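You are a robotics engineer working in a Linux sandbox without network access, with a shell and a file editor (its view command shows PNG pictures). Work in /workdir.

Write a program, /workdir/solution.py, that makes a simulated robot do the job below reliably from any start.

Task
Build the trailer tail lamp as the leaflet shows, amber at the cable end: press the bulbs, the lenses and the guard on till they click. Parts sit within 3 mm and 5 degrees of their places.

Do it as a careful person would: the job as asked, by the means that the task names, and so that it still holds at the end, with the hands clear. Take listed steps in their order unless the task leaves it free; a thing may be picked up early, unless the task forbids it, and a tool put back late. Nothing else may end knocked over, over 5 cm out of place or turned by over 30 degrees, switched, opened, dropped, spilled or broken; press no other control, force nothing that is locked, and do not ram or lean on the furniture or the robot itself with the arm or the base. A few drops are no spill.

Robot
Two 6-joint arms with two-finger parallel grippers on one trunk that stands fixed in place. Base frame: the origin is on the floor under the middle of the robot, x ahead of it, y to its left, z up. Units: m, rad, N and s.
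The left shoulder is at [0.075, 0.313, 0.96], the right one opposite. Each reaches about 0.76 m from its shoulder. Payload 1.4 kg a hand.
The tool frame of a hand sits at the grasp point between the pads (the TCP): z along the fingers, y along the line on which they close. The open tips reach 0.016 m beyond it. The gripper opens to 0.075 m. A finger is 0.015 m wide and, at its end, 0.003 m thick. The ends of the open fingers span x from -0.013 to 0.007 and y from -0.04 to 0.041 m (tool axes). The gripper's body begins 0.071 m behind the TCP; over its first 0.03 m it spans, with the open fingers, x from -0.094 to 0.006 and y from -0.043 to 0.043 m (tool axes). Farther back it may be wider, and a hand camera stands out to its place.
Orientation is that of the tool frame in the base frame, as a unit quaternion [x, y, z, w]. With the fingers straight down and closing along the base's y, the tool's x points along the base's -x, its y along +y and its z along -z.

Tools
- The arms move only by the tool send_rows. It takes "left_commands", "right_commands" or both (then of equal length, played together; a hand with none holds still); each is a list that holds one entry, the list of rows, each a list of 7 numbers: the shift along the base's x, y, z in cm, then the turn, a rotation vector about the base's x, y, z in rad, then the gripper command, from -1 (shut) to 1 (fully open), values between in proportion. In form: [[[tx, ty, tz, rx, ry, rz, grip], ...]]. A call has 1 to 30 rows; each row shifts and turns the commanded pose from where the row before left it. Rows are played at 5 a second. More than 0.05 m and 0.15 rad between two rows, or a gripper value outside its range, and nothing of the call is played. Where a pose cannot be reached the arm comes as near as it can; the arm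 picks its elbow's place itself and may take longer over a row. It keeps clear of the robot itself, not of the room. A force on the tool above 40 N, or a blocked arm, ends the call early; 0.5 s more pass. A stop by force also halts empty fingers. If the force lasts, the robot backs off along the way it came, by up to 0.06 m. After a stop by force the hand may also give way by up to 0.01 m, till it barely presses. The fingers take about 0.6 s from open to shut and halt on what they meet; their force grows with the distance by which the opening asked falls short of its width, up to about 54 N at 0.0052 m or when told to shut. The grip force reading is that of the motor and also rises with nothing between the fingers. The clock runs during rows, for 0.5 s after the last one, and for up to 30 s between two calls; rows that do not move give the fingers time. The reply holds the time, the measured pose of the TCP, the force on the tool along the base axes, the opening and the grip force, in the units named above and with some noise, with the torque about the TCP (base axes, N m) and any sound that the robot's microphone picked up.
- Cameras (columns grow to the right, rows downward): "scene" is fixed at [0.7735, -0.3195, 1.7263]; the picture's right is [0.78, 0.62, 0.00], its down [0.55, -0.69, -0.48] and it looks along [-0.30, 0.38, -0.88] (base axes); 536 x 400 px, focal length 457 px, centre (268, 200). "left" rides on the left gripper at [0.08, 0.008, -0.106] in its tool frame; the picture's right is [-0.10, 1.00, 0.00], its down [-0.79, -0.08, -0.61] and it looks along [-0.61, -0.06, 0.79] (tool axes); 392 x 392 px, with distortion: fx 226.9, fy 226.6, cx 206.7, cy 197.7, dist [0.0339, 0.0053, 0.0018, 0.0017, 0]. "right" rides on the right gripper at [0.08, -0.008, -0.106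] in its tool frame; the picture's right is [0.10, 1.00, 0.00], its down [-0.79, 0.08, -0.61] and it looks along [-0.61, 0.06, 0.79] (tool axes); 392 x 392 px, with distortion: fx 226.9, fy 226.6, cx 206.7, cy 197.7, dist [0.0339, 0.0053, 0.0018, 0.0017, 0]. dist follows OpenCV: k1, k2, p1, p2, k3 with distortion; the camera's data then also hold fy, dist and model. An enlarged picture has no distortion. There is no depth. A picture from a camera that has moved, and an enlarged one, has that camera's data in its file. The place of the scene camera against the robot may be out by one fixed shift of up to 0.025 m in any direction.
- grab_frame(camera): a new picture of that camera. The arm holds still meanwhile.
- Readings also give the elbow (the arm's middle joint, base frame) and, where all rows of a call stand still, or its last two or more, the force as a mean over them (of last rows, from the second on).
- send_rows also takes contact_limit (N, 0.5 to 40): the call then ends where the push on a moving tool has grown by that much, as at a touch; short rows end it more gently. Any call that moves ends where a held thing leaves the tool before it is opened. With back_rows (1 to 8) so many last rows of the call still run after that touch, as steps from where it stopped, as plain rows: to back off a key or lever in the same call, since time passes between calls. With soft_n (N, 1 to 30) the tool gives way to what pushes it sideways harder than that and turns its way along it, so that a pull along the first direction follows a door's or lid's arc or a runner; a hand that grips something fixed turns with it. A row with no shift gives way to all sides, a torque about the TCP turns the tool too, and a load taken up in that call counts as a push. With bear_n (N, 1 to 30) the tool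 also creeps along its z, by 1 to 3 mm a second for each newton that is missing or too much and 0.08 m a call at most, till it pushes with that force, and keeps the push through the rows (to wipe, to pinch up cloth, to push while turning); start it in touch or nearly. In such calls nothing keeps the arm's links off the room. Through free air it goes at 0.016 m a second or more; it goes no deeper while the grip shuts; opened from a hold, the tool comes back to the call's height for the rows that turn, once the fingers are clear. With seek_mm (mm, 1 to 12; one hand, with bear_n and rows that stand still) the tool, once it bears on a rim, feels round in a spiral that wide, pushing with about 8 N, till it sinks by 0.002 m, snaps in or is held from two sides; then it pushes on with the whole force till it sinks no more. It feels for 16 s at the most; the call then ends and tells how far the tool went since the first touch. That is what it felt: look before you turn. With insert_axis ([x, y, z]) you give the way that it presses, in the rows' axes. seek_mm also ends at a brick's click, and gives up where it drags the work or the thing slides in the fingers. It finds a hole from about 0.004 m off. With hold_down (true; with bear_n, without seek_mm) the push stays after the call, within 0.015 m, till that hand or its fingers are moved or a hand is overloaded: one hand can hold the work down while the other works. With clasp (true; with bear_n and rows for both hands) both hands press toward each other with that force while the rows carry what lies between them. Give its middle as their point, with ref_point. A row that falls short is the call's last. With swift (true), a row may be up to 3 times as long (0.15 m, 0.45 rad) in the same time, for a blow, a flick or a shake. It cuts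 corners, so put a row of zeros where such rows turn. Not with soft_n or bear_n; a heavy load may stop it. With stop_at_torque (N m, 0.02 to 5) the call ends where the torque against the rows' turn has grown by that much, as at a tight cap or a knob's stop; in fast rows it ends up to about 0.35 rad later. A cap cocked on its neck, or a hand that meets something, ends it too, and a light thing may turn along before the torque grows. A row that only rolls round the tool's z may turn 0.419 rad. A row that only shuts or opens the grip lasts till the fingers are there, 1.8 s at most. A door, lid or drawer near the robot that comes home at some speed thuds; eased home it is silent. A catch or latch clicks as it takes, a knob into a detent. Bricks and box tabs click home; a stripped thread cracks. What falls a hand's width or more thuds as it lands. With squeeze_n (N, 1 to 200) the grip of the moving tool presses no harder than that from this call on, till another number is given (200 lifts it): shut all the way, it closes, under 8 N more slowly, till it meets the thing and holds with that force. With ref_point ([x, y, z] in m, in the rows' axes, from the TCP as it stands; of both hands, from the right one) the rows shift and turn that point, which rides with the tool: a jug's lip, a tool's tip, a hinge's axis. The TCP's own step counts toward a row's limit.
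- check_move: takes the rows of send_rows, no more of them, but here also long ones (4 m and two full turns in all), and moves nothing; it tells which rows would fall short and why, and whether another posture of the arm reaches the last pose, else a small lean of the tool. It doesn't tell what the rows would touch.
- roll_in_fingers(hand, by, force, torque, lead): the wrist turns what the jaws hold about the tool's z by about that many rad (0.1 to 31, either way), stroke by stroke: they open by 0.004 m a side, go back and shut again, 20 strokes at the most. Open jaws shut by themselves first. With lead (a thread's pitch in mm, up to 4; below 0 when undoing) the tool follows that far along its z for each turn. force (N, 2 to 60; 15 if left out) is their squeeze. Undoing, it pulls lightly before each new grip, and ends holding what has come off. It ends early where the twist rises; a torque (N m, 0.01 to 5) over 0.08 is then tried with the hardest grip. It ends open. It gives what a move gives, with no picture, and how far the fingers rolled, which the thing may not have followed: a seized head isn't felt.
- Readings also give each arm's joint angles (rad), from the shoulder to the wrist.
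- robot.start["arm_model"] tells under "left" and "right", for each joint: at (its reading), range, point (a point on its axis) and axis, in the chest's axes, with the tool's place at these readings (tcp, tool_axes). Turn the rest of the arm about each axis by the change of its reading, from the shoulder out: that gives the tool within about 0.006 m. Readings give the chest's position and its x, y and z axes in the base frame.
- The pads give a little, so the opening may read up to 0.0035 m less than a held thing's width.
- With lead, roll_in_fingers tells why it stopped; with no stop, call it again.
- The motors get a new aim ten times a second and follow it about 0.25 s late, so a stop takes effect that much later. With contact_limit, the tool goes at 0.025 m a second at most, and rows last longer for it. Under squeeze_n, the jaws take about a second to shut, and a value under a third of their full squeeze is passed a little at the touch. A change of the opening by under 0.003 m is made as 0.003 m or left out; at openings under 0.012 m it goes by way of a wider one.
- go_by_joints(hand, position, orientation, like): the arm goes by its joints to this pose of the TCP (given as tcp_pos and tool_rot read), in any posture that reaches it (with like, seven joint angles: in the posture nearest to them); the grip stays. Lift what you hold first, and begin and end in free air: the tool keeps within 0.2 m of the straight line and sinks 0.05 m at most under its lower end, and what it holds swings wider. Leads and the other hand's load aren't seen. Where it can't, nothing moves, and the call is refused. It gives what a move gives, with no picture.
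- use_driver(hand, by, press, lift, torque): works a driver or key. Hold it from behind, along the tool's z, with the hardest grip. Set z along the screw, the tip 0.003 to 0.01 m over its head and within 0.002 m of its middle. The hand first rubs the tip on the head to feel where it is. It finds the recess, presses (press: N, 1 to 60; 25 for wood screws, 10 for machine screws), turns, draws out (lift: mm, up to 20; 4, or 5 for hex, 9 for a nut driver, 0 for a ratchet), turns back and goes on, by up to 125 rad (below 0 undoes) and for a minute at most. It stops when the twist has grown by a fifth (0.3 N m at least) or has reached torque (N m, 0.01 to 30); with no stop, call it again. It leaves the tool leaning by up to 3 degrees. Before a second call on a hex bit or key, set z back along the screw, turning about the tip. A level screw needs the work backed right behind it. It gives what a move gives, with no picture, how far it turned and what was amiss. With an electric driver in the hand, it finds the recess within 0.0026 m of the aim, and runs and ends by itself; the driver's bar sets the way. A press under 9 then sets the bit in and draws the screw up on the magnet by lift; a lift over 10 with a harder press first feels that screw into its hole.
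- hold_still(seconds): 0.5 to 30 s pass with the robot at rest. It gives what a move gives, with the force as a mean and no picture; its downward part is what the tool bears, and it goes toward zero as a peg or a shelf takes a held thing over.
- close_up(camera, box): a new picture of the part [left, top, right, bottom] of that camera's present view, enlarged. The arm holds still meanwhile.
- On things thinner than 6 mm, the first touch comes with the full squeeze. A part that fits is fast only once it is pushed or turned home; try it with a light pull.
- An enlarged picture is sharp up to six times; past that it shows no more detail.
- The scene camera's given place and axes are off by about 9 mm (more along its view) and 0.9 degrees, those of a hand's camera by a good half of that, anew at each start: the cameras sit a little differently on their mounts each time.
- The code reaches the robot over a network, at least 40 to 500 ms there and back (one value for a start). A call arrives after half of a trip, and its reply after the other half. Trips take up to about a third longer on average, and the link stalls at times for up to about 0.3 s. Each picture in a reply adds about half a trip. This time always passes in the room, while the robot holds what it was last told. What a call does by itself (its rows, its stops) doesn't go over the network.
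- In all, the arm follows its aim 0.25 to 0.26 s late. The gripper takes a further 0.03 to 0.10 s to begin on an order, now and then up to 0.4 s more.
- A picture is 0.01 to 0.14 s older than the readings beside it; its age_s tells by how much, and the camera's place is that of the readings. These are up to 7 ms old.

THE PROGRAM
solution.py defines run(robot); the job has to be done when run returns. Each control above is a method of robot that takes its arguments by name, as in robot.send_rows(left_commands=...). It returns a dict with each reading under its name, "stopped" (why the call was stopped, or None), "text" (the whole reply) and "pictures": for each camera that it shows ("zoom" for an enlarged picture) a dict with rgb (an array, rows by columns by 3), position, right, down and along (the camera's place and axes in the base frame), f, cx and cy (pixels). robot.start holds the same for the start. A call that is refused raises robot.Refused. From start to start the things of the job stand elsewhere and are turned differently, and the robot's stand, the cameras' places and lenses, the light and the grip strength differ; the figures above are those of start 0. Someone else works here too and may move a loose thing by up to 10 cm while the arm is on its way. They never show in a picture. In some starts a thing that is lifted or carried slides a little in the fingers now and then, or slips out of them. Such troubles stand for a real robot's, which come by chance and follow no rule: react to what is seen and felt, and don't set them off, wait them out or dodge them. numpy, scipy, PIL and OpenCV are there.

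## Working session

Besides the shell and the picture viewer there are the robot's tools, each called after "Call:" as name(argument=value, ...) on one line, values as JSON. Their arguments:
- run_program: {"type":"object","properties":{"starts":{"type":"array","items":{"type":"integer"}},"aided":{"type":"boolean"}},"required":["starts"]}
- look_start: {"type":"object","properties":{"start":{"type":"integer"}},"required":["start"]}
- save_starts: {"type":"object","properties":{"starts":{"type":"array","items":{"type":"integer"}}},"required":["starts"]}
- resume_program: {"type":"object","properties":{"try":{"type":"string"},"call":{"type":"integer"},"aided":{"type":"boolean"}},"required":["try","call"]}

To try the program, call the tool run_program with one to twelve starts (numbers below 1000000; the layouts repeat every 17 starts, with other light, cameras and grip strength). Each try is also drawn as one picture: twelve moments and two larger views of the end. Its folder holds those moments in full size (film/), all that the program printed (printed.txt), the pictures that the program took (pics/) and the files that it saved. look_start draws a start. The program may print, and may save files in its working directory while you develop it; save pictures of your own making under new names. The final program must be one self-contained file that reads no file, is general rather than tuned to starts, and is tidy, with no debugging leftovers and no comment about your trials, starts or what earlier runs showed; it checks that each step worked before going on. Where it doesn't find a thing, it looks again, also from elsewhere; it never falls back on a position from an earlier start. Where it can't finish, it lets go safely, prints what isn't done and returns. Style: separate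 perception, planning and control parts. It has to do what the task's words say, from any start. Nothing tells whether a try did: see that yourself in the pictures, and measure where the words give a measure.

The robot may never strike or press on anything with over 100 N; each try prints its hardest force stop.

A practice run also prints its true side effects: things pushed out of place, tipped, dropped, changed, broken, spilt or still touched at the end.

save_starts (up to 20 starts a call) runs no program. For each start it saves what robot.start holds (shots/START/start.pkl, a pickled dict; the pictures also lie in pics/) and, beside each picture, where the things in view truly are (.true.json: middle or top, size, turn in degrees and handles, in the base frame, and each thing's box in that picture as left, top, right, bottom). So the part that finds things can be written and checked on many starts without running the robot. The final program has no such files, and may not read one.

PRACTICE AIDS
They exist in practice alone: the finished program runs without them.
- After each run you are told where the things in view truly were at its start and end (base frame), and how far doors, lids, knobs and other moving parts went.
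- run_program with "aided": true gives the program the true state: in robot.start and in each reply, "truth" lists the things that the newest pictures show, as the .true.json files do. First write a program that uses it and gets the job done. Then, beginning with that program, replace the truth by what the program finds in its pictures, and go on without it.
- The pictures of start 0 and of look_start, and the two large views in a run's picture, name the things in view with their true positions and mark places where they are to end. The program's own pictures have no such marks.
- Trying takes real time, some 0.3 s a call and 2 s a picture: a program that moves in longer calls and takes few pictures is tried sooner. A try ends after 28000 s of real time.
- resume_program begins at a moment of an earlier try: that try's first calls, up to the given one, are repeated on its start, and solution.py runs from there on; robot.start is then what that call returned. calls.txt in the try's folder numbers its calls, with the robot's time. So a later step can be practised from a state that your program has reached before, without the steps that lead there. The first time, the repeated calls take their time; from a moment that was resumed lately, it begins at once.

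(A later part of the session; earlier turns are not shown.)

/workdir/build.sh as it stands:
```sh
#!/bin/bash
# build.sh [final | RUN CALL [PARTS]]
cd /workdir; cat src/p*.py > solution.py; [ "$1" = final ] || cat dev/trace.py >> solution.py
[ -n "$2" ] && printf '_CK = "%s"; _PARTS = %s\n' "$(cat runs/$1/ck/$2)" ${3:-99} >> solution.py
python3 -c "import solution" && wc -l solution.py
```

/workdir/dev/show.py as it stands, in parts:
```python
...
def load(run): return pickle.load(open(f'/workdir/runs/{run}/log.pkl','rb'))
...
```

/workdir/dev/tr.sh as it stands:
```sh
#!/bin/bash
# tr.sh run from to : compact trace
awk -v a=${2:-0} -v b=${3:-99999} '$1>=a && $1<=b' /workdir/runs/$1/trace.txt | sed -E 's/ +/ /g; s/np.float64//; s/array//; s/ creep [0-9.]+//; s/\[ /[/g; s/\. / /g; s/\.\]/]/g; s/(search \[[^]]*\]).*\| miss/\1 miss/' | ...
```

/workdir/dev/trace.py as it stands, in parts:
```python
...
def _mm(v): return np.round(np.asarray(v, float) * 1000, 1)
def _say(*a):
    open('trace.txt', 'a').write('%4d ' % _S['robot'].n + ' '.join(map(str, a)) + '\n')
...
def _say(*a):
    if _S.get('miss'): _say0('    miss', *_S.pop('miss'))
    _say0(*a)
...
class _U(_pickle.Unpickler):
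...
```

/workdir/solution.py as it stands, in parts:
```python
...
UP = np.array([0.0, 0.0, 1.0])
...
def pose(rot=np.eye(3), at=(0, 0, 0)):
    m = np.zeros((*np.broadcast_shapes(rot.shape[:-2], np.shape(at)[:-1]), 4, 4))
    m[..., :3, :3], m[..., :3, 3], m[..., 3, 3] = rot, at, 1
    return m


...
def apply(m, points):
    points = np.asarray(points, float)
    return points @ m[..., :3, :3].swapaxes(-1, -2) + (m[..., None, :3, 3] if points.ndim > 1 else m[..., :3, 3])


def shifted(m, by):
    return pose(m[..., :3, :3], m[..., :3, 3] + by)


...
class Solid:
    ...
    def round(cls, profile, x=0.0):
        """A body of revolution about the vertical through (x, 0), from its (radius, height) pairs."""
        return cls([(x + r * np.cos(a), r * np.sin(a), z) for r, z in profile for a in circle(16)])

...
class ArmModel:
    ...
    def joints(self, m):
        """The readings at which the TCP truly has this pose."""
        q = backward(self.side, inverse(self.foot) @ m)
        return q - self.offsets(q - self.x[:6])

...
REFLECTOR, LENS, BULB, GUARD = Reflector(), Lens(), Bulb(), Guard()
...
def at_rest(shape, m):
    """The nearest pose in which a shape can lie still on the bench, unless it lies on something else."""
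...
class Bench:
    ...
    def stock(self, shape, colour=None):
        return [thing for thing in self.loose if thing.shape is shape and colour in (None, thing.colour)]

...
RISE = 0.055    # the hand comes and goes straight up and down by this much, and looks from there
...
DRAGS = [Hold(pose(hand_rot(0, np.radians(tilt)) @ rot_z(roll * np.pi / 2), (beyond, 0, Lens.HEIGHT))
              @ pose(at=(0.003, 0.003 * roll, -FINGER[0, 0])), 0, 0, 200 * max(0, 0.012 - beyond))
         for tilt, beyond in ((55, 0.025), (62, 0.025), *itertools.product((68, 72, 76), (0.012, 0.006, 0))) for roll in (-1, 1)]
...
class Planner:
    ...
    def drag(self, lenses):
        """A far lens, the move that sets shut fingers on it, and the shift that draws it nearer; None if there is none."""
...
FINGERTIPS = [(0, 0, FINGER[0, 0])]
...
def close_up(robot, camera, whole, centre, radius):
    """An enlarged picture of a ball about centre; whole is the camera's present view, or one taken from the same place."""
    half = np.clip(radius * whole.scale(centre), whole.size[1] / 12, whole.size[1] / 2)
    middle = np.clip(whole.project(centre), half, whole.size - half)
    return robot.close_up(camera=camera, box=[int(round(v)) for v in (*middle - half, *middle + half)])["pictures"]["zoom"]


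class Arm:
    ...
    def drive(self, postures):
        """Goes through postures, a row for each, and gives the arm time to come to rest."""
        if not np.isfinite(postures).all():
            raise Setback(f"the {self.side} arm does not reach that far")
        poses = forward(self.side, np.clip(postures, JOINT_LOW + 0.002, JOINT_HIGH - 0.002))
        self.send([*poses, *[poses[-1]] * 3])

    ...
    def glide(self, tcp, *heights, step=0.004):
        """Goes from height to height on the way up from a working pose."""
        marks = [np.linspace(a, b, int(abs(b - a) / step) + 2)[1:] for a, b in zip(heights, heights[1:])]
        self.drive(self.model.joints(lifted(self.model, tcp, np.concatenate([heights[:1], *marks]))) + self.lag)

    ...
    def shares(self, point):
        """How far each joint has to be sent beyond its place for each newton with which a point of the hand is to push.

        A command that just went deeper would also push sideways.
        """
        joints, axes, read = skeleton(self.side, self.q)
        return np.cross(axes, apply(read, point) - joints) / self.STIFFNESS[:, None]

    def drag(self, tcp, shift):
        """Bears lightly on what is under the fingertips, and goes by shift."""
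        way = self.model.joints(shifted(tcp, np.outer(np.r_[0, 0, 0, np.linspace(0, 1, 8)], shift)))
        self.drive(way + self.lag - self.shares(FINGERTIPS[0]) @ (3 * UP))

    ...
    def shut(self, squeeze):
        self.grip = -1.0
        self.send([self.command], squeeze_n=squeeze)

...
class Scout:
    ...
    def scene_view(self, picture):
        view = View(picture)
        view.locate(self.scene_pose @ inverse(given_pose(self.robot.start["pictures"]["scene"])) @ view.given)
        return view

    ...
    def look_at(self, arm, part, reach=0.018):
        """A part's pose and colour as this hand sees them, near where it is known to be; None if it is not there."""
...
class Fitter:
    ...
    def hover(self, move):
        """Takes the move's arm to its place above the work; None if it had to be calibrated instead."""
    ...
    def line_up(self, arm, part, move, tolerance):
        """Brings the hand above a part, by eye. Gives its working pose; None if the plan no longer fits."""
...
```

```bash
cd /workdir; cat src/p5a_arm.py; sed -n 150,310p src/p3a_camera.py
```

```text
# ======================================================================================================
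# Control, 1: one arm
# ======================================================================================================

FINGERTIPS = [(0, 0, FINGER[0, 0])]


class Setback(Exception):
    """A step did not work; it may be tried again."""


class Blocked(Setback):
    """The hand has come down on something that was not known to be there."""


@dataclass
class Load:
    part: Thing
    hold: Hold          # as the planner takes it to be
    tcp: np.ndarray     # in the part's frame, as last seen
    firm: bool          # whether the hold is good enough to fit the part
    measured: bool = False  # whether it has been seen since it last touched anything
    refusals: int = 0   # how often it would not go in, held like this


def mosaic(robot, camera, count):
    """A camera's whole view, put together from count x count enlarged parts."""
    size = np.array(robot.start["pictures"][camera]["rgb"].shape[1::-1])
    tile = size / count + 2
    corners = [np.array(cell) / (count - 1) * (size - tile) for cell in itertools.product(range(count), repeat=2)]
    boxes = [[int(round(v)) for v in (*corner, *corner + tile)] for corner in corners]
    return stitch([robot.close_up(camera=camera, box=box)["pictures"]["zoom"] for box in boxes])


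def close_up(robot, camera, whole, centre, radius):
    """An enlarged picture of a ball about centre; whole is the camera's present view, or one taken from the same place."""
    half = np.clip(radius * whole.scale(centre), whole.size[1] / 12, whole.size[1] / 2)
    middle = np.clip(whole.project(centre), half, whole.size - half)
    return robot.close_up(camera=camera, box=[int(round(v)) for v in (*middle - half, *middle + half)])["pictures"]["zoom"]


class Arm:
    """Moves one arm to true poses, closing the loop on its readings, and takes its pictures."""
    # The joints come to rest where expected only if each has just moved one way, against its friction and its play.
    RUN_UP = 0.026      # the way down that does this for the joints that bear the weight
    SWAY = np.array([0.02, 0, 0, 0, 0.03, 0.03])     # the turns that do it for the others
    STIFFNESS = np.array([80, 80, 80, 15, 10, 10])  # of the joints, in N m per rad
    HARDEST_PUSH = 35.0

    def __init__(self, robot, side):
        self.robot, self.side = robot, side
        self.lag = np.zeros(6)      # how far the joints stay short of their command on the way down
        self.load, self.grip, self.clicks = None, 1.0, 0
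        self.read(robot.start)
        self.command = forward(side, self.q)
        self.model = ArmModel(side, inverse(self.command) @ given_pose(robot.start["pictures"][side]))

    def read(self, reply):
        """Takes in a reply's readings; the joint angles are refined by the finer reading of the TCP."""
        azimuth, shoulder, _, elbow, pitch, yaw, roll = reply[self.side + "_joint angles"]
        mirror = -1 if self.side == "left" else 1
        q = np.array([mirror * azimuth, shoulder, elbow, pitch, -mirror * (np.pi / 2 - yaw), mirror * roll])
        points, axes, tcp = skeleton(self.side, q)
        jacobian = np.r_[np.cross(axes, tcp[:3, 3] - points).T / 0.0001, axes.T / 0.0008, np.eye(6) / 0.0007]
        turn = Rotation.from_quat(reply[self.side + "_tool_rot"]).as_matrix() @ tcp[:3, :3].T
        error = np.r_[(reply[self.side + "_tcp_pos"] - tcp[:3, 3]) / 0.0001, rot_log(turn) / 0.0008, np.zeros(6)]
        self.q, self.width = q + np.linalg.lstsq(jacobian, error, rcond=None)[0], reply[self.side + "_width"]
        self.force = np.array(reply[self.side + "_contact_force"])
        self.clicks += any(word in str(reply.get("heard")) for word in ("snap", "click"))

    @property
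    def tcp(self):
        return self.model.tcp(self.q)

    @property
    def load_points(self):
        return apply(inverse(self.load.tcp), self.load.part.shape.points) if self.load else NO_LOAD

    def send(self, poses, **options):
        """Plays commanded poses, given in the frame of the readings."""
        rows, last = [], self.command
        for m in poses:
            shift, turn = m[:3, 3] - last[:3, 3], rot_log(m[:3, :3] @ last[:3, :3].T)
            parts = int(max(np.linalg.norm(shift) / 0.045, np.linalg.norm(turn) / 0.14)) + 1
            row = [float(v) for v in (*shift * 100 / parts, *turn / parts, self.grip)]
            rows += [(row, blend(last, m, (k + 1) / parts)) for k in range(parts)]
            last = m
        for first in range(0, len(rows), 30):
            batch = rows[first:first + 30]
            reply = self.robot.send_rows(**{self.side + "_commands": [[row for row, _ in batch]]}, **options)
            self.read(reply)
            if reply["stopped"] or "out of reach" in reply["text"]:
                self.command = forward(self.side, self.q)
                raise Setback(f"the {self.side} arm was stopped: {reply['stopped'] or 'out of reach'}")
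            self.command = batch[-1][1]

    def drive(self, postures):
        """Goes through postures, a row for each, and gives the arm time to come to rest."""
        if not np.isfinite(postures).all():
            raise Setback(f"the {self.side} arm does not reach that far")
        poses = forward(self.side, np.clip(postures, JOINT_LOW + 0.002, JOINT_HIGH - 0.002))
        self.send([*poses, *[poses[-1]] * 3])

    def follow(self, waypoints):
        """Goes through joint waypoints, easing in and out."""
        corners = np.array([self.q, *waypoints])
        lengths = np.r_[0, np.cumsum(joint_distance(corners[1:], corners[:-1]) + 1e-6)]
        t = np.linspace(0, 1, int(lengths[-1] / 0.1) + 3)[1:]
        marks = lengths[-1] * (0.5 * t + 0.25 * (1 - np.cos(np.pi * t)))
        path = np.array([np.interp(marks, lengths, joint) for joint in corners.T]).T
        self.drive(np.r_[path + np.outer(1 - t, self.lag) + np.outer(t, self.SWAY),
                         corners[-1] + np.outer((1, 0.7, 0.4, 0.15, 0), self.SWAY)])
        self.lag = np.clip(corners[-1] - self.q, -0.06, 0.06)

    def glide(self, tcp, *heights, step=0.004):
        """Goes from height to height on the way up from a working pose."""
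        marks = [np.linspace(a, b, int(abs(b - a) / step) + 2)[1:] for a, b in zip(heights, heights[1:])]
        self.drive(self.model.joints(lifted(self.model, tcp, np.concatenate([heights[:1], *marks]))) + self.lag)

    def miss(self, tcp, points):
        """How far points that ride with the hand are from where they would be at this pose: sideways, and above."""
        errors = apply(self.tcp, points) - apply(tcp, points)
        return np.hypot(*errors.T[:2]).max(), errors[:, 2].mean()

    def settle(self, tcp, height, points, tolerance):
        """Comes down to a height above a working pose, again and again, till the points are in their places."""
        goal = lifted(self.model, tcp, height)
        way = self.model.joints(lifted(self.model, tcp, height + self.RUN_UP * np.r_[0.5, 1, np.linspace(1, 0, 8)]))
        reach = flat_distance(goal[:3, 3], ARM_FOOT[self.side])
        way = way[-1] + (way - way[-1]) * np.interp(reach, (0.42, 0.6), (1, 2))     # friction grows with the load
        sway = np.where(way[1] - way[-1] < -0.005, -self.SWAY, self.SWAY)
        sway[1] = min(0, way[-1, 1] - way[1, 1] - 0.05)     # near full stretch the shoulder hardly turns on the way down
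        way += np.outer((0.5, 1, 1, 0.75, 0.5, 0.25, 0, 0, 0, 0), sway)
        lag, before = self.lag, np.inf
        for attempt, gain in enumerate((1.0, 0.7, 0.6, 0.5, 0.5, 0.5, 0.5, 0.5, 0.5, 0.5)):
            self.drive(way + self.lag)
            sideways, above = self.miss(goal, points)
            if max(sideways, abs(above) / 3) < tolerance * max(1, attempt / 3):
                return
            if above > max(0.006, 0.7 * before) and self.force[2] > 8:
                self.lag = lag
                self.glide(tcp, height, RISE)
                raise Blocked(f"something is in the way of the {self.side} hand")
            self.lag, before = np.clip(self.lag - gain * (self.q - way[-1]), -0.1, 0.1), abs(above)
        raise Setback(f"the {self.side} hand does not come to rest where it should")

    def lower(self, tcp, start, end, points, drift=np.inf):
        """Goes down from one height to another, and on till the points are there, are borne, or drift off sideways."""
        self.glide(tcp, start, end, step=0.003)
        goal, depth = lifted(self.model, tcp, end), end
        for _ in range(3):
            sideways, above = self.miss(goal, points)
            if not 0.001 < above < 0.016 or sideways > drift or depth < end - 0.008:
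                break
            self.glide(tcp, depth, depth - min(above, 0.005), step=0.002)
            depth -= min(above, 0.005)
        return self.miss(goal, points)

    def shares(self, point):
        """How far each joint has to be sent beyond its place for each newton with which a point of the hand is to push.

        A command that just went deeper would also push sideways.
        """
        joints, axes, read = skeleton(self.side, self.q)
        return np.cross(axes, apply(read, point) - joints) / self.STIFFNESS[:, None]

    def drag(self, tcp, shift):
        """Bears lightly on what is under the fingertips, and goes by shift."""
        way = self.model.joints(shifted(tcp, np.outer(np.r_[0, 0, 0, np.linspace(0, 1, 8)], shift)))
        self.drive(way + self.lag - self.shares(FINGERTIPS[0]) @ (3 * UP))

    def push(self, tcp, point):
        """Pushes straight down with a point that rides with the hand, ever harder till there is a click; then eases off."""
        start, clicks, force, shares = backward(self.side, self.command), self.clicks, np.zeros(3), self.shares(point)
        while self.clicks == clicks and np.linalg.norm(self.force) < self.HARDEST_PUSH and force[2] > -40:
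            drift = apply(self.tcp, point) - apply(tcp, point)
            if drift[2] < -0.012 or np.hypot(*drift[:2]) > 0.007:
                break
            force -= np.r_[np.clip(400 * drift[:2], -1, 1), 2.5]
            self.drive([start + shares @ force])
        self.drive(start + np.outer(np.linspace(1, 0, 6), shares @ force))

    def relax(self):
        """Takes the command back to where the arm is."""
        self.drive([self.q + self.lag])

    def open(self, width):
        self.grip = float(np.clip(2 * width / FULL_OPENING - 1, -1, 1))
        self.send([self.command])

    def shut(self, squeeze):
        self.grip = -1.0
        self.send([self.command], squeeze_n=squeeze)

    def as_view(self, picture):
        blinds = [solid.placed(inverse(self.model.mount)) for solid in hand_solids(self.width)]
        return View(picture, self.model, self.q, blinds)

    def view(self):
        return self.as_view(self.robot.grab_frame(camera=self.side)["pictures"][self.side])

    def fine_view(self):
        return self.as_view(mosaic(self.robot, self.side, 2))

    def close_view(self, centre, radius):
        whole = self.as_view(self.robot.start["pictures"][self.side])
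        return self.as_view(close_up(self.robot, self.side, whole, centre, radius))
    return outline


def find_edges(view, name, pixels, normals, signs, reach):
    """For each pixel, the offset along its normal of the best edge within reach, and that edge's slope."""
    step = max(0.5, reach / 16)
    s = np.arange(-reach - 4 * step, reach + 4.01 * step, step)
    along = pixels[:, None] + s[None, :, None] * normals[:, None]
    across = max(1.5, 2 * step) * normals[:, None, ::-1] * (1, -1)
    profile = sum(view.sample(name, along + k * across) for k in (-1, 0, 1)) / 3
    slope = ndimage.gaussian_filter1d(profile, 1.4, axis=1, order=1) / step
    if slope.ndim == 3:
        slope = np.linalg.norm(slope, axis=2)
    else:
        slope = np.where(signs[:, None] == 0, np.abs(slope), slope * signs[:, None])
    inner = slope[:, 1:-1]
    merit = np.maximum(inner, 0) ** 0.7 * np.exp(-0.5 * (s[1:-1] / (0.6 * reach + 0.5)) ** 2)
    merit[(inner < slope[:, :-2]) | (inner <= slope[:, 2:])] = 0
    rows, best = np.arange(len(pixels)), merit.argmax(1) + 1
    a, b, c = slope[rows, best - 1], slope[rows, best], slope[rows, best + 1]
    offset = s[best] + step * np.clip(0.5 * (a - c) / np.minimum(a - 2 * b + c, -1e-9), -1, 1)
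    return offset, np.where(merit.max(1) > 0, b * 2 * step, 0)


def outline_in(view, shape, m, solids):
    """The visible points of a shape's outline at pose m: their places in it, pixels, normals and bright sides."""
    outline = shape.outline(apply(inverse(m), view.eye))
    points, tangents, brights = np.split(outline[view.shows(apply(m, outline[:, :3]), solids)], 3, axis=1)
    pixels = view.project(apply(m, points))
    normals = unit(view.project(apply(m, points + 1e-4 * tangents)) - pixels)[:, ::-1] * (-1, 1)
    bright = view.project(apply(m, points + 1e-4 * brights)) - pixels
    return points, pixels, normals, np.sign(np.round((bright * normals).sum(1), 9))


@dataclass
class Fit:
    pose: np.ndarray
    covariance: np.ndarray
    support: float      # the share of the visible outline that lies on edges of the picture
    quality: float = 0.0    # also weighs how well the edges' directions agree, and how much is in view


def fit_outline(view, shape, start, spread, reaches, solids, prior, jaws=None):
    """Moves a shape from start till its outline lies on the picture's edges.

    spread: how far the pose may be from prior, as three shifts and three turns in the axes of the world or the jaws.
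    reaches: how far to look for edges in each round, in metres at the shape.
    """
    root = np.kron(np.eye(2), (prior if jaws is None else inverse(jaws) @ prior)[:3, :3]) / np.array(spread)[:, None]
    m, stiffness, swell = start, np.eye(7), 0.0     # the seventh unknown: how far outside the outline the edges seem to be
    stiffness[:6, :6] = root.T @ root
    for reach in reaches:
        points, pixels, normals, signs = outline_in(view, shape, m, solids)
        if len(points) < 12:
            return Fit(m, np.linalg.inv(stiffness)[:6, :6], 0.0)
        scale = view.scale(apply(m, points.mean(0)))
        outward = np.sign(((pixels - view.project(apply(m, shape.middle))) * normals).sum(1)) * shape.edge_doubt(points) * scale
        pixels, width = pixels + (swell * outward)[:, None] * normals, max(1.5, reach * scale)
        offsets, slopes = find_edges(view, shape.map, pixels, normals, signs, width)
        targets = pixels + (offsets + BLOOM * signs)[:, None] * normals
        strength, noise = np.clip(slopes / shape.contrast, 0, 1), max(0.35, 0.2 * width)
        for _ in range(4):
            error, jacobian = edge_errors(view, m, points, targets, normals)
            error, jacobian = error + swell * outward, np.c_[jacobian, outward]
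            weight = strength ** 2 / (noise ** 2 + error ** 2) / 4
            information = stiffness + jacobian.T @ (jacobian * weight[:, None])
            pull = stiffness @ np.r_[untwist(inverse(prior) @ m), swell] + jacobian.T @ (weight * error)
            step = -np.linalg.solve(information, pull)
            m, swell = m @ twist(step), swell + step[6]
    return Fit(m, np.linalg.inv(information)[:6, :6], np.mean((np.abs(error) < max(0.8, 0.35 * width)) & (strength > 0.4)))


def edge_errors(view, m, points, targets, normals):
    """The distances in pixels of a shape's points from their edges, and how they change with its pose."""
    local = view.from_world @ m
    c = apply(local, points)
    flat = c[:, :2] / c[:, 2:]
    error = ((view.f * flat + view.centre - targets) * normals).sum(1)
    gradient = (view.f / c[:, 2:] * np.c_[normals, -(flat * normals).sum(1)]) @ local[:3, :3]
    return error, np.c_[gradient, np.cross(points, gradient)]


def outline_shift(view, shape, a, b, solids):
    """How far a shape's edges at pose b are from those at pose a, as a root mean square in metres at the shape."""
    points, pixels, normals, _ = outline_in(view, shape, a, solids)
    return np.sqrt(np.mean(edge_errors(view, b, points, pixels, normals)[0] ** 2)) / view.scale(apply(a, shape.middle))


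def slide_outline(view, shape, m, reach, solids, pitch=0.00125):
    """Slides a shape's outline along the picture's axes by up to reach, in steps of pitch; gives the best pose and its merit."""
    points, pixels, normals, signs = outline_in(view, shape, m, solids)
    if len(points) < 12:
        return m, 0.0
    centre = apply(m, points.mean(0))
    shrink = min(1.0, 0.7 ** round(-np.log(pitch * view.scale(centre)) / np.log(0.7)))
    span = np.minimum(np.broadcast_to(reach, 2) * view.scale(centre) * shrink + 1, EDGE_BORDER - 1).astype(int)
    slope_x, slope_y, cosine, sine = view.edges(shape.map, shrink, shape.contrast)
    merit = 0
    for (u, v), (nx, ny), sign in zip(np.round((pixels + 0.5) * shrink - 0.5).astype(int) + EDGE_BORDER, normals, signs):
        window = np.s_[v - span[1]:v + span[1] + 1, u - span[0]:u + span[0] + 1]
        if sign:
            merit = merit + sign * (nx * slope_x[window] + ny * slope_y[window])
        else:
            merit = merit + (nx * nx - ny * ny) * cosine[window] + 2 * nx * ny * sine[window]
    shift = (np.array(np.unravel_index(merit.argmax(), merit.shape))[::-1] - span) / shrink
    turn = turn_between(centre - view.eye, view.rays(view.project(centre) + shift))
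    return pose(at=view.eye) @ pose(turn) @ pose(at=-view.eye) @ m, merit.max() / len(points)


def best_fit(view, shape, starts, reach, spread, solids=(), finest=0.001, favour=0.0, jaws=None):
    """Slides a shape from each of several poses, and fits it from the two that do best. The middle one is ahead by favour.

    jaws: the pose of the fingers, if they hold it. It cannot then be off towards either of them.
    """
    ways = np.array([jaws is None, 1.0])
    slid = [(*slide_outline(view, shape, m, reach * ways, solids), m, favour * (k == len(starts) // 2))
            for k, m in enumerate(starts)]
    fits = []
    for m, _, start, lead in sorted(slid, key=lambda each: -each[1] - 2 * each[3])[:2]:
        fit = fit_outline(view, shape, m, spread, (0.003, 0.002, 0.0015, 0.001, finest), solids, start, jaws)
        if finest < 0.001:      # edges that run side by side may have been taken for one another
            m = slide_outline(view, shape, pose(start[:3, :3], fit.pose[:3, 3]), 0.003 * ways, solids, 0.0005)[0]
            second = fit_outline(view, shape, m, spread, (0.001, 0.001, finest, finest), solids, start, jaws)
            fit = second if second.support > fit.support + 0.05 else fit
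        merit = slide_outline(view, shape, fit.pose, 0, solids)[1]
        outline = shape.outline(apply(inverse(fit.pose), view.eye))
        in_view = view.shows(apply(fit.pose, outline[:, :3]), solids).sum()
        fit.quality = (fit.support + merit) / 2 * min(1.0, in_view / min(0.6 * len(outline), 200))
        fits.append((fit.quality + lead, fit))
    return max(fits, key=lambda each: each[0])[1]


def match_plan(view, plan, centre, radius, yaws, count, solids=()):
    """The poses at which the picture, laid flat at the plan's height, looks most like the plan."""
    half = int(radius / plan.step) + plan.image.shape[1] // 2
    lens = np.array([[view.f, 0, view.centre[0]], [0, view.f, view.centre[1]], [0, 0, 1]])
    grid = np.array([[plan.step, 0, -half * plan.step], [0, plan.step, -half * plan.step], [0, 0, plan.height], [0, 0, 1]])
    blur = 0.7 * plan.step * view.f / (1.4 * (view.eye[2] - BENCH_Z))
    blurred = cv2.GaussianBlur(view.maps["colour"], (0, 0), max(0.5, blur))
    peaks = []
    for yaw in yaws:
        frame = on_bench(*centre[:2], yaw)
        flat = cv2.warpPerspective(blurred, lens @ (view.from_world @ frame)[:3] @ grid, (2 * half, 2 * half),
                                   flags=cv2.WARP_INVERSE_MAP | cv2.INTER_LINEAR, borderMode=cv2.BORDER_REPLICATE)
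        merit = plan.match(flat)
        rows, columns = np.nonzero((merit > 0.15) & (merit == cv2.dilate(merit, np.ones((7, 7), np.uint8))))
        middles = (np.c_[columns, rows] + np.array(plan.image.shape[1::-1]) // 2 - half) * plan.step
        poses = frame @ pose(at=np.c_[middles, 0 * rows])
        seen = view.shows(poses[:, :3, 3] + UP * plan.height) & (np.hypot(*middles.T) < radius)
        peaks += zip(merit[rows, columns][seen], poses[seen])
    poses = np.reshape([m for _, m in sorted(peaks, key=lambda peak: -peak[0])[:40 * count]], (-1, 4, 4))
    best = []
    for m in poses[view.shows(poses[:, :3, 3] + UP * plan.height, solids)]:
        if not any(np.less(gap(m, other), (0.015, 0.2)).all() for other in best):
            best.append(m)
            if len(best) == count:
                break
    return best
```

```bash
cd /workdir; cat dev/t64.py; cat dev/logs.py; cat dev/exp_drag2.py; dev/tr.sh 038_start70 530 600
```

```text
from logs import *
import lib
run='038_start75';N=numbers(run)
v=View(stitch([pic(run,N[19-k]) for k in range(4)][::-1]))
bf=lib.best_fit
def b(*a,**k):
    f=bf(*a,**k);c=apply(f.pose,HOUSING.CABLE);r,_,bl=paint_at(v,c);print(a[2][len(a[2])//2][:2,3],'->',f.pose[:3,3],round(np.degrees(heading(f.pose[:3,0]))),'sup %.2f q %.2f blue %.2f'%(f.support,f.quality,bl-r),v.shows(c).all(),v.project(c)[1]);return f
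lib.best_fit=b
lib.find_housing(v,np.array([.417,-.26,.76]),.2,[],[on_bench(.4173,-.2597,np.radians(-90.1))])
from lib import *
import json
def pic(run,n):
    f=glob.glob(f'/workdir/runs/{run}/pics/{n:03d}_*.json')[0]
    d=json.load(open(f));d['rgb']=cv2.imread(f[:-4]+'png')[...,::-1];return d
_idx={}
def numbers(run):
    "call number -> picture number"
    if run not in _idx:
        p=sorted({int(os.path.basename(f).split('_')[0]) for f in glob.glob(f'/workdir/runs/{run}/pics/*.json')}-{0})
        c=[int(l.split()[0]) for l in open(f'/workdir/runs/{run}/calls.txt') if l.split()[-1] in('close_up','grab_frame')]
        _idx[run]=dict(zip(c[len(c)-len(p):],p))
    return _idx[run]
SH={s.name:s for s in (HOUSING,BLOCK,LEAFLET,REFLECTOR,LENS,BULB,GUARD)}
def view_at(run,e,tiles=None):
    N=numbers(run);tiles=tiles or (1 if 'search' not in e else 9 if e['cam']=='scene' else 4)
    if e['call'] not in N: return None
    ps=[pic(run,N[e['call']-k]) for k in range(tiles)][::-1]
    v=View(stitch(ps) if tiles>1 else ps[0]);v.locate(e['eye']);v.blinds=[Solid(*b) for b in e['blinds']];return v
def solids_at(e,but=None):
    return [s for n,m in e['things'] if not(n==e.get('shape') and gap(m,e['fit'])[0]<.02) for s in Thing(SH[n],m).solids]

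def _resume(robot):
    fitter, robot.start, robot.n = _U(_io.BytesIO(_zlib.decompress(_b64.b64decode(_CK)))).load(); _S['scout'] = scout = fitter.scout
    bench, planner = fitter.bench, fitter.planner
    scout.scene_credit = 0
    lens = bench.stock(LENS, 'clear')[0]; arm = scout.arms['right']
    for tilt, roll, beyond, force in ((68, 1, .012, 1), (68, -1, .012, 3), (68, 1, .012, 7), (76, 1, .012, 3), (76, -1, .012, 3), (62, .5, .012, 3), (62, -.5, .012, 3), (58, 0, .008, 3), (62, 1, .025, 3), (68, 1, .025, 3), (72, 1, .025, 3), (58, 0, .012, 3), (55, 1, .012, 3)):
        r = hand_rot(0, np.radians(tilt)) @ rot_z(roll * np.pi / 2)
        corners = np.array([(x, y, .016) for x in (-.013, .007) for y in (-.003, .003)]); z = corners @ r[2]; tip = corners[z < z.min() + 1e-4].mean(0)
        h = pose(r, (beyond, 0, Lens.HEIGHT)) @ pose(at=-tip)
        way = unit((ARM_FOOT['right'] - lens.middle) * (1, 1, 0))
        ms = pose(rot_z(heading(-way) + np.linspace(-0.6, 0.6, 7)), lens.pose[:3, 3])
        c = working_cost(planner.relief(but=[lens]), arm.model, ms @ h, np.zeros(7))
        _say('VARIANT', tilt, roll, beyond, force, c.min(), c.argmin())
        if c.min() == np.inf: continue
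        move = Move(c.min(), 'right', ms[c.argmin()], Hold(h, 0, 0))
        try:
            fitter.hover(move); arm.shut(40); fitter.replans = 8
            tcp = fitter.line_up(arm, lens, move, 0.0025)
            if tcp is None: continue
            before = scout.look_at(arm, lens).pose[:3, 3]
            arm.glide(tcp, 0.028, -0.003, step=0.003)
            shift = 0.018 * way
            arm.drive(arm.model.joints(shifted(tcp, np.outer(np.r_[0, 0, 0, np.linspace(0, 1, 8)], shift))) + arm.lag - arm.shares(tip) @ (force * UP))
            went = apply(arm.tcp, tip) - apply(tcp, tip)
            seen = scout.look_at(arm, lens, 0.025)
            _say('RESULT tip', _mm(went), 'lens', seen and _mm(seen.pose[:3, 3] - before))
            if seen: lens.pose = at_rest(LENS, seen.pose)
            arm.glide(shifted(tcp, shift), 0, RISE)
        except Setback as e: _say('RESULT', e)
 530 shut 0.0
 539 miss 5.9/4.3 0.7/0.1 |
 539 TEXT ['heard: snap']
 540 push 0.2,-0.1,0.2(-1,1,6) -0.1,-0.1,-0.1(-2,1,8) 0.0,0.3,-0.5(-1,2,11) -0.5,0.2,-0.7(-3,2,12) -0.6,-0.1,-1.1(-0,1,16) -0.6,1.1,-2.3(-4,2,18) -0.3,-0.6,-0.6(-0,0,5)
 541 === FIT lens red 0.034 t=1226
 541 FETCH None
 541 DRAG ('right cost 0.3 tilt 0 az 123 at [774 -170 740] w 0', ([-59 , -10.7, 0 ]))
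 546 scene guard 0.92 [0.3 -0.5 1 ]
 547 shut 0.0
 548 fit lens sup 0.78 q 0.84 [-0.3 -3.2 -2.9] [0 3 21]
 550 miss 1.0/-0.7(-8,-1,4N) |
 550 fit lens sup 0.81 q 0.87 [0.5 1.6 -3.2] [1 8 -18]
 553 fit lens sup 0.77 q 0.85 [8.7 4 -5 ] [-0 14 -35]
 554 !!! SETBACK the lens does not follow the fingers
 554 FETCH None
 554 DRAG ('right cost 0.3 tilt 0 az -79 at [773 -170 740] w 0', ([-59 , -10.8, 0 ]))
 557 scene guard 0.91 [0.6 -1.8 2 ]
 558 shut 0.0
 559 fit lens sup 0.73 q 0.82 [0.8 -6.1 -3.6] [-8 0 -17]
 559 FETCH None
 559 DRAG ('right cost 0.3 tilt 0 az -80 at [774 -176 740] w 0', ([-59.1, -10.3, 0 ]))
 561 scene guard 0.92 [0.9 -2.2 2.5]
 562 shut 0.0
 563 fit lens sup 0.78 q 0.84 [0 0 -3.3] [-8 1 -8]
 565 miss 2.0/-2.2(-10,-1,3N) |
 565 fit lens sup 0.83 q 0.88 [0.9 0.1 -4 ] [4 7 52]
 568 fit lens sup 0.78 q 0.85 [9.5 2.8 -5.6] [-4 10 1]
 569 !!! SETBACK the lens does not follow the fingers
 569 FETCH None
 569 DRAG ('right cost 0.9 tilt 0 az 99 at [775 -175 740] w 0', ([-59.1, -10.4, 0 ]))
 572 scene guard 0.77 [0.8 -2 2.2]
 573 shut 0.0
 574 fit lens sup 0.78 q 0.84 [-0.8 2.9 -2.1] [-2 -3 22]
 576 miss 2.1/-2.1(-9,-3,4N) |
 576 fit lens sup 0.82 q 0.87 [0.6 0.8 -2.1] [0 2 8]
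 579 fit lens sup 0.77 q 0.84 [6.5 3 -3.7] [5 13 -18]
 580 !!! SETBACK the lens does not follow the fingers
 580 FETCH None
 580 DRAG ('right cost 1.0 tilt 0 az -102 at [771 -170 740] w 0', ([-59 , -10.8, 0 ]))
 583 scene guard 0.74 [0.7 -1.7 1.9]
 584 shut 0.0
 585 fit lens sup 0.84 q 0.89 [1.9 -6.7 -3.3] [-7 2 23]
 585 FETCH None
 585 DRAG ('right cost 1.0 tilt 0 az -103 at [773 -177 740] w 0', ([-59.1, -10.2, 0 ]))
 587 scene guard 0.75 [0.6 -1.5 1.8]
 588 shut 0.0
 589 fit lens sup 0.80 q 0.87 [-0.3 0.8 -2.9] [-7 4 9]
 592 miss 3.4/-5.5(-9,-2,2N) 0.9/0.4(-7,-1,2N) |
 592 fit lens sup 0.72 q 0.83 [1.2 -0.1 -3.4] [5 6 20]
 595 fit lens sup 0.78 q 0.84 [7 4.3 -5.1] [11 9 20]
 596 !!! SETBACK the lens does not follow the fingers
 596 FETCH None
 596 DRAG ('right cost 1.2 tilt 0 az 134 at [771 -173 740] w 0', ([-59.1, -10.5, 0 ]))
 599 scene guard 0.93 [0 0.3 0 ]
 600 shut 0.0
```

```bash
cd /workdir; cat > dev/exp_drag3.py <<'EOF'

def _resume(robot):
    fitter, robot.start, robot.n = _U(_io.BytesIO(_zlib.decompress(_b64.b64decode(_CK)))).load(); _S['scout'] = scout = fitter.scout
    bench, planner = fitter.bench, fitter.planner
    scout.scene_credit = 0
    for force in (3, 8, 14):
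        lens, move, shift = planner.drag(bench.stock(LENS, 'red'))
        _say('VARIANT', force, DRAGS.index(move.hold), move.tcp[:3, 2])
        try:
            arm = fitter.hover(move); arm.shut(40); fitter.replans = 8
            tcp = fitter.line_up(arm, lens, move, 0.0025)
            if tcp is None: continue
            before = scout.look_at(arm, lens).pose[:3, 3]
            t0 = apply(tcp, FINGERTIPS[0])
            arm.glide(tcp, 0.028, -0.003, step=0.003)
            _say('RESULT down', _mm(apply(arm.tcp, FINGERTIPS[0]) - t0), arm.force, np.round(arm.lag, 3))
            for k in range(3):
                way = arm.model.joints(shifted(tcp, np.outer(np.r_[0, 0, 0, np.linspace(0, 1, 5)], shift / 6)))
                cmd = way + arm.lag - arm.shares(FINGERTIPS[0]) @ (force * UP)
                arm.drive(cmd)
                tcp = shifted(tcp, shift / 6)
                seen = scout.look_at(arm, lens, 0.02)
                _say('RESULT tip', _mm(apply(arm.tcp, FINGERTIPS[0]) - t0), arm.force, 'lens', seen and _mm(seen.pose[:3, 3] - before), np.round(cmd[-1] - arm.q, 3))
                if seen: lens.pose = at_rest(LENS, seen.pose)
            close_up(robot, "scene", scout.scene_view(robot.start["pictures"]["scene"]), lens.middle, 0.08)
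            arm.glide(tcp, 0, RISE)
        except Setback as e: _say('RESULT', e)
EOF
./build.sh 038_start70 541 && cat dev/exp_drag3.py >> solution.py; cat dev/trace.py | head -120
```

```text
2442 solution.py


# ---------------------------------------------------------------- development tracing
import pickle as _pickle, time as _time
np.set_printoptions(precision=3, suppress=True, linewidth=200)
_LOG = []; _S = {}; _T0 = _time.time()
class _Budget(Exception): pass
def _mm(v): return np.round(np.asarray(v, float) * 1000, 1)
def _say(*a):
    open('trace.txt', 'a').write('%4d ' % _S['robot'].n + ' '.join(map(str, a)) + '\n')
class _Spy:
    def __init__(s, r): s.r = r; s.start = r.start; s.Refused = r.Refused; s.n = 0; s.truth = r.start.get('truth'); s.last = r.start
    def __getattr__(s, name):
        f = getattr(s.r, name)
        def call(**kw):
            if s.n > 1800 or _time.time() - _T0 > 9000: raise _Budget()
            r = f(**kw); s.n += 1; s.last = r if 'time_s' in r else s.last
            if 'truth' in r: s.truth = r['truth']
            odd = [l[:260] for l in r['text'].splitlines() if not l.startswith(('left_', 'right_', 'chest', 'time_s', 'truth', 'stops so far', 'right joints allow', 'left joints allow')) and l.strip()]
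            if odd and (name == 'send_rows' or 'heard' in r): _say('      TEXT', odd[:4])
            return r
        return call
def _wrap(cls, name, before=None, after=None):
    f = getattr(cls, name)
    def g(*a, **k):
        if before: before(*a, **k)
        r = f(*a, **k)
        if after: after(r, *a, **k)
        return r
    setattr(cls, name, g)
def _desc(mv):
    return mv and '%s cost %.1f tilt %d az %d at %s w %.0f' % (mv.side, mv.cost, np.degrees(np.arcsin(-mv.tcp[2, 0])), np.degrees(heading(-mv.tcp[:3, 0])), _mm(mv.part[:3, 3]).round(), mv.hold.width * 1000)
def _things(b): return ' '.join('%s%s%.2f(%d,%d)' % (t.shape.name[:3], t.colour[:1], t.quality, *(t.pose[:2, 3] * 1000)) for t in b.loose)
_best_fit = best_fit
def best_fit(view, shape, starts, reach, spread, solids=(), finest=0.001, favour=0.0, jaws=None):
    fit = _best_fit(view, shape, starts, reach, spread, solids, finest, favour, jaws)
    if not view.arm and not _S.get('quiet'):
        _say('    scene guard %.2f' % fit.support, _mm(fit.pose[:3, 3] - starts[1][:3, 3]))
        _LOG.append(dict(call=_S['robot'].n, cam='scene', eye=view.pose, shape='guard', starts=starts, fit=fit.pose, support=fit.support, blinds=[], held=False, things=[(t.shape.name, t.pose) for t in _S['scout'].bench.things()], robot=[(s.points, s.planes) for s in _S['scout'].robot_solids()]))
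    elif not _S.get('quiet'):
        m = starts[len(starts) // 2]
        _say('    fit', shape.name, 'sup %.2f q %.2f' % (fit.support, fit.quality), _mm(fit.pose[:3, 3] - m[:3, 3]), _mm(rot_log(fit.pose[:3, :3] @ m[:3, :3].T)).round(), 'creep %.1f' % (1000 * gap(view.given, forward(view.arm.side, _S['scout'].arms[view.arm.side].q) @ view.arm.given_mount)[0]))
        _LOG.append(dict(call=_S['robot'].n, cam=view.arm.side, eye=view.pose, q=view.q, shape=shape.name, starts=starts, reach=reach, spread=spread, finest=finest, favour=favour, fit=fit.pose, support=fit.support, quality=fit.quality,
                         blinds=[(s.points, s.planes) for s in view.blinds], things=[(t.shape.name, t.pose) for t in _S['scout'].bench.things()], truth=_S['robot'].truth,
                         held=_S['scout'].arms[view.arm.side].load is not None, tcp=_S['scout'].arms[view.arm.side].tcp))
    return fit
def _quiet(f):
    def g(*a, **k):
        _S['quiet'] = 1; t = _time.process_time()
        try: return f(*a, **k)
        finally: _S['quiet'] = 0; _S['cpu'] = _time.process_time() - t
    return g
_find_housing = _quiet(find_housing); Bench.search = _quiet(Bench.search)
def find_housing(view, *a):
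    fit = _find_housing(view, *a)
    _say('  find_housing', fit and ('%.2f' % fit.quality, _mm(fit.pose[:3, 3]), round(np.degrees(heading(fit.pose[:3, 0])), 1)), 'cpu %.0f' % _S['cpu'])
    return fit
def _searched(r, b, view, centre, radius, solids):
    _say('  search', _mm(centre).round(), _things(b), '| miss', [a.name + c for a, c in b.missing()], 'cpu %.0f' % _S['cpu'])
    _LOG.append(dict(call=_S['robot'].n, search=centre, cam=view.arm.side if view.arm else 'scene', eye=view.pose, blinds=[(s.points, s.planes) for s in view.blinds], things=[(t.shape.name, t.pose) for t in b.things()], truth=_S['robot'].truth))
_wrap(Bench, 'search', after=_searched)
_wrap(Scout, 'calibrate', lambda s, a: _say('CALIBRATE', a.side), lambda r, s, a: _say('  model', a.model.agreeing(), len(a.model.sightings), _mm(a.model.x).round()))
_wrap(Scout, 'look_in_hand', after=lambda r, s, a: _say('    in hand', _mm(untwist(inverse(a.load.hold.tcp) @ a.load.tcp))))
_wrap(Fitter, 'fit', lambda s, shape, c, x: _say('=== FIT', shape.name, c, x, 't=%d' % _S['robot'].last['time_s']))
_wrap(Fitter, 'recover', lambda s, e: _say('!!! SETBACK', e))
_wrap(Bench, 'lose', lambda s, p, refuted=False: _say('!!! LOST', p.shape.name, _mm(p.pose[:3, 3])))
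_wrap(Fitter, 'take_back', lambda s: _say('!!! TAKE BACK'))
_wrap(Fitter, 'inspect', after=lambda r, s, seat: _say('  inspect', r))
_wrap(Planner, 'fetch', after=lambda r, *a: _say(' FETCH', r and _desc(r[1])))
_wrap(Planner, 'drag', after=lambda r, *a: _say(' DRAG', r and (_desc(r[1]), _mm(r[2]))))
_wrap(Planner, 'clear_away', after=lambda r, *a: _say(' CLEAR', r and (r[0].shape.name, _desc(r[1]))))
_wrap(Planner, 'put', after=lambda r, *a: _say(' PUT', _desc(r)))
_wrap(Planner, 'lay_down', after=lambda r, *a: _say(' LAY', _desc(r)))
_wrap(Planner, 'set_aside', after=lambda r, *a: _say(' ASIDE', _desc(r)))
_wrap(Planner, 'press', after=lambda r, *a: _say(' PRESS', _desc(r)))
_wrap(Arm, 'shut', after=lambda r, a, s: _say('    shut', _mm(a.width)))
def _missed(r, a, tcp, points): _S.setdefault('miss', []).append('%.1f/%.1f' % (r[0] * 1000, r[1] * 1000) + ('(%.0f,%.0f,%.0fN)' % tuple(a.force) if np.linalg.norm(a.force) > 6 else ''))
_wrap(Arm, 'miss', after=_missed)
_say0 = _say
def _say(*a):
    if _S.get('miss'): _say0('    miss', *_S.pop('miss'))
    _say0(*a)
_wrap(Arm, 'lower', lambda *a: _S.setdefault('miss', []).append('v'))
_wrap(Arm, 'settle', after=lambda *a: _S['miss'].append('|'))
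_wrap(Scout, '__init__', after=lambda r, s, robot: _S.update(scout=s))
_read = Arm.read
def _rd(a, r):
    _read(a, r)
    if _S.get('pushing'): _S['pushing'][1].append('%s(%.0f,%.0f,%.0f)' % (','.join('%.1f' % v for v in _mm(apply(a.tcp, _S['pushing'][0][1]) - apply(*_S['pushing'][0]))), *a.force))
Arm.read = _rd
_wrap(Arm, 'push', lambda a, tcp, p: _S.update(pushing=((tcp, p), [])), lambda r, *a: _say('    push', *_S.pop('pushing')[1]))
import os as _os, io as _io, base64 as _b64, zlib as _zlib
_NAMED = {k: v for k, v in globals().items() if isinstance(v, Shape) or isinstance(v, type) and v.__module__ == Shape.__module__}
class _P(_pickle.Pickler):
    def persistent_id(s, o): return 'robot' if o is _S['robot'] else next((k for k, v in _NAMED.items() if v is o), None)
class _U(_pickle.Unpickler):
    def persistent_load(s, k): return _S['robot'] if k == 'robot' else _NAMED[k]
def _checkpoint(fitter, *a):
    _os.makedirs('ck', exist_ok=True); f = _io.BytesIO(); r = _S['robot']
    start = dict(r.start, pictures={k: dict(p, rgb=0 * p['rgb']) for k, p in r.start['pictures'].items()})
    _P(f).dump((fitter, start, r.n)); open('ck/%d' % r.n, 'wb').write(_b64.b64encode(_zlib.compress(f.getvalue())))
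for _n in ('fetch', 'deliver', 'press', 'inspect', 'take_back'): _wrap(Fitter, _n, _checkpoint)
_CK = None
def _resume(robot):
    fitter, robot.start, robot.n = _U(_io.BytesIO(_zlib.decompress(_b64.b64decode(_CK)))).load(); _S['scout'] = fitter.scout
    for k, v in vars(Fitter(fitter.scout)).items(): vars(fitter).setdefault(k, v)
    vars(fitter.scout).setdefault('overlooked', None)
    vars(fitter.scout).setdefault('scene_pose', _SCENE if '_SCENE' in globals() else None)
    to_do = [(shape, colour, x) for shape, parts in STEPS for colour, x in parts][len(fitter.bench.fitted) - (fitter.placed is not None):][:_PARTS]
    while to_do and fitter.fit(*to_do[0]): to_do.pop(0)
    persist(fitter.finish); print('left', len(to_do))
_run = run
def run(robot):
    _S['robot'] = _Spy(robot)
    try: (_resume if _CK else _run)(_S['robot'])
    except _Budget: print('BUDGET')
    finally:
        _say('END t=%d cpu=%d' % (_S['robot'].last['time_s'], _time.process_time())); _pickle.dump(_LOG, open('log.pkl', 'wb'))
```

Call:
resume_program(try="038_start70", call=541)

```text
start 70: the program ran to its end; ended at 1334 s after 48 calls; force stops 0; side effects: none; picture: runs/039_start70/film.png
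truly, at the start (base frame, m): tail lamp housing middle [0.462, 0.031, 0.757], turned -39.0 degrees; reflector middle [0.498, 0.253, 0.751], turned -170.0 degrees; reflector middle [0.27, 0.227, 0.751], turned 33.0 degrees; reflector middle [0.403, 0.344, 0.751], turned 153.0 degrees; reflector middle [0.205, 0.407, 0.751], turned 121.0 degrees; amber bulb middle [0.346, -0.14, 0.75], turned -71.0 degrees; amber lens middle [0.665, -0.339, 0.763], turned 102.0 degrees; clear bulb middle [0.244, -0.031, 0.75], turned -76.0 degrees; red lens middle [0.792, -0.136, 0.763], turned 136.0 degrees; clear bulb middle [0.512, -0.184, 0.75], turned 163.0 degrees; red lens middle [0.64, -0.14, 0.763], turned -73.0 degrees; clear bulb middle [0.405, -0.033, 0.75], turned 37.0 degrees; white lens middle [0.701, 0.052, 0.763], turned -4.0 degrees; stone guard middle [0.545, 0.098, 0.771], turned -45.0 degrees
truly, at the end (base frame, m): tail lamp housing middle [0.463, 0.031, 0.757], turned -39.0 degrees; reflector middle [0.504, -0.003, 0.769], turned -137.0 degrees; reflector middle [0.452, 0.04, 0.769], turned -70.0 degrees; reflector middle [0.4, 0.084, 0.769], turned 148.0 degrees; reflector middle [0.557, -0.046, 0.769], turned 90.0 degrees; amber bulb middle [0.4, 0.083, 0.778], turned 170.0 degrees; amber lens middle [0.4, 0.083, 0.785], turned 137.0 degrees; clear bulb middle [0.505, -0.003, 0.778], turned 161.0 degrees; red lens middle [0.791, -0.136, 0.763], turned 136.0 degrees; clear bulb middle [0.452, 0.04, 0.778], turned 175.0 degrees; red lens middle [0.452, 0.04, 0.785], turned 12.0 degrees; clear bulb middle [0.557, -0.046, 0.778], turned -138.0 degrees; white lens middle [0.701, 0.052, 0.763], turned -4.0 degrees; stone guard middle [0.545, 0.098, 0.771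], turned -45.0 degrees; end cover middle [-0.191, 0.665, 0.755], turned -45.0 degrees; silicone lube can middle [1.146, -0.056, 0.844], turned -36.0 degrees
```

```bash
cd /workdir; W=200 dev/tr.sh 039_start70 | grep -E "RESULT|VARIANT"; ls runs/039_start70/pics | tail -30 | tr '\n' ' '; cat dev/sh.py; grep -E "close_up" runs/039_start70/calls.txt | tail -24 | awk '{printf "%s ", $1}'
```

```text
 541 VARIANT 3 10 [0.796 0.521 -0.309]
 551 RESULT down [1.1 -2.6 0.1] [-7.7 -2.8 4.5] [-0.01 0.02 -0.004 -0.012 -0.013 -0.016]
 553 RESULT tip [-7.9 -5.6 -2.5] [7.9 1.3 -1.3] lens [-1.3 3.4 -1.3] [-0.003 0.023 0.023 0.081 -0.004 0.015]
 555 RESULT tip [-17.3 -7.6 -2.4] [7.3 0.9 -1.8] lens [-1 3.9 -1.9] [-0.002 0.02 0.025 0.083 -0.003 0.016]
 557 RESULT tip [-27.3 -9.3 -2.5] [7.2 1.6 -0.2] lens [-1.9 3.3 -1.4] [-0.003 0.022 0.024 0.077 -0.005 0.016]
 559 VARIANT 8 10 [0.794 0.523 -0.309]
 566 RESULT down [0.5 -1.9 0.2] [-8.6 -1.7 4.1] [-0.01 0.025 -0.013 -0.003 -0.01 -0.01 ]
 568 RESULT tip [-9.4 -3.9 -6.5] [8.1 1.6 3.1] lens [-1.3 2.5 -5.2] [-0.005 0.068 0.04 0.184 0.001 0.029]
 570 RESULT tip [-18.9 -5.8 -6.6] [8.5 1.4 4.2] lens [-1.6 2.1 -5.5] [-0.005 0.063 0.043 0.186 0.001 0.029]
 572 RESULT tip [-28.1 -7.3 -5.9] [7.2 0.3 4.3] lens [-2.7 2 -4.1] [-0.005 0.062 0.045 0.182 -0.001 0.029]
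 574 VARIANT 14 10 [0.795 0.522 -0.309]
 581 RESULT down [-0.2 -0.7 0.5] [-8.8 -2.2 3.7] [-0.011 0.016 -0.012 -0 -0.011 -0.009]
 583 RESULT tip [-12.7 -3.2 -11.8] [7.6 1.8 8.7] lens [-3.2 0.4 -9.7] [-0.008 0.114 0.057 0.303 0.003 0.047]
 585 RESULT tip [-21.1 -4.5 -11.7] [8.6 1.8 7.9] lens [-3.1 1.5 -10.3] [-0.009 0.105 0.072 0.291 0.001 0.047]
 587 RESULT tip [-31.2 -7.3 -10.9] [5.6 1.5 8.7] lens [-5.2 -0.6 -8.1] [-0.008 0.106 0.064 0.297 0 0.047]
611_zoom.json 611_zoom.png 616_zoom.json 616_zoom.png 618_zoom.json 618_zoom.png 619_zoom.json 619_zoom.png 622_zoom.json 622_zoom.png 624_zoom.json 624_zoom.png 626_zoom.json 626_zoom.png 627_zoom.json 627_zoom.png 631_zoom.json 631_zoom.png 633_zoom.json 633_zoom.png 634_zoom.json 634_zoom.png 637_zoom.json 637_zoom.png 639_zoom.json 639_zoom.png 641_zoom.json 641_zoom.png 642_zoom.json 642_zoom.png "sh.py run cols scale call... : pictures of these calls with fits drawn"
from logs import *
run=sys.argv[1];L=load(run);ims=[]
for c in sys.argv[4:]:
    r=run=c.split(":")[0] if ":" in c else run
    if ':' in c: r,c=c.split(':');L=load(r)
    es=[e for e in L if e['call']==int(c)]
    if not es: im=pic(r,numbers(r)[int(c)])['rgb'][...,::-1].copy()
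    else:
        e=es[-1];v=view_at(r,e);k=2 if v.size[0]<500 else 1
        if 'search' in e:
            im=draw(v,None,None,k)
            for n,m in e['things']: draw(v,SH[n],m,k,im=im)
        else: im=draw(v,SH[e['shape']],e['fit'],k,solids=solids_at(e) if not e['held'] or e['shape']=='housing' else ())
    im=cv2.resize(im,(784,784*im.shape[0]//im.shape[1]),interpolation=cv2.INTER_AREA);cv2.putText(im,c,(8,30),0,1,(0,255,255),2);ims.append(im)
mont(ims,'/workdir/v/a.png',int(sys.argv[2]),float(sys.argv[3]))
518 520 528 547 549 550 553 555 557 558 562 564 565 568 570 572 573 577 579 580 583 585 587 588 
```

```bash
cd /workdir/dev; export OMP_NUM_THREADS=1; python3 sh.py 039_start70 3 0.6 558 573 588 550 557 587
```

```text
(no output)
```

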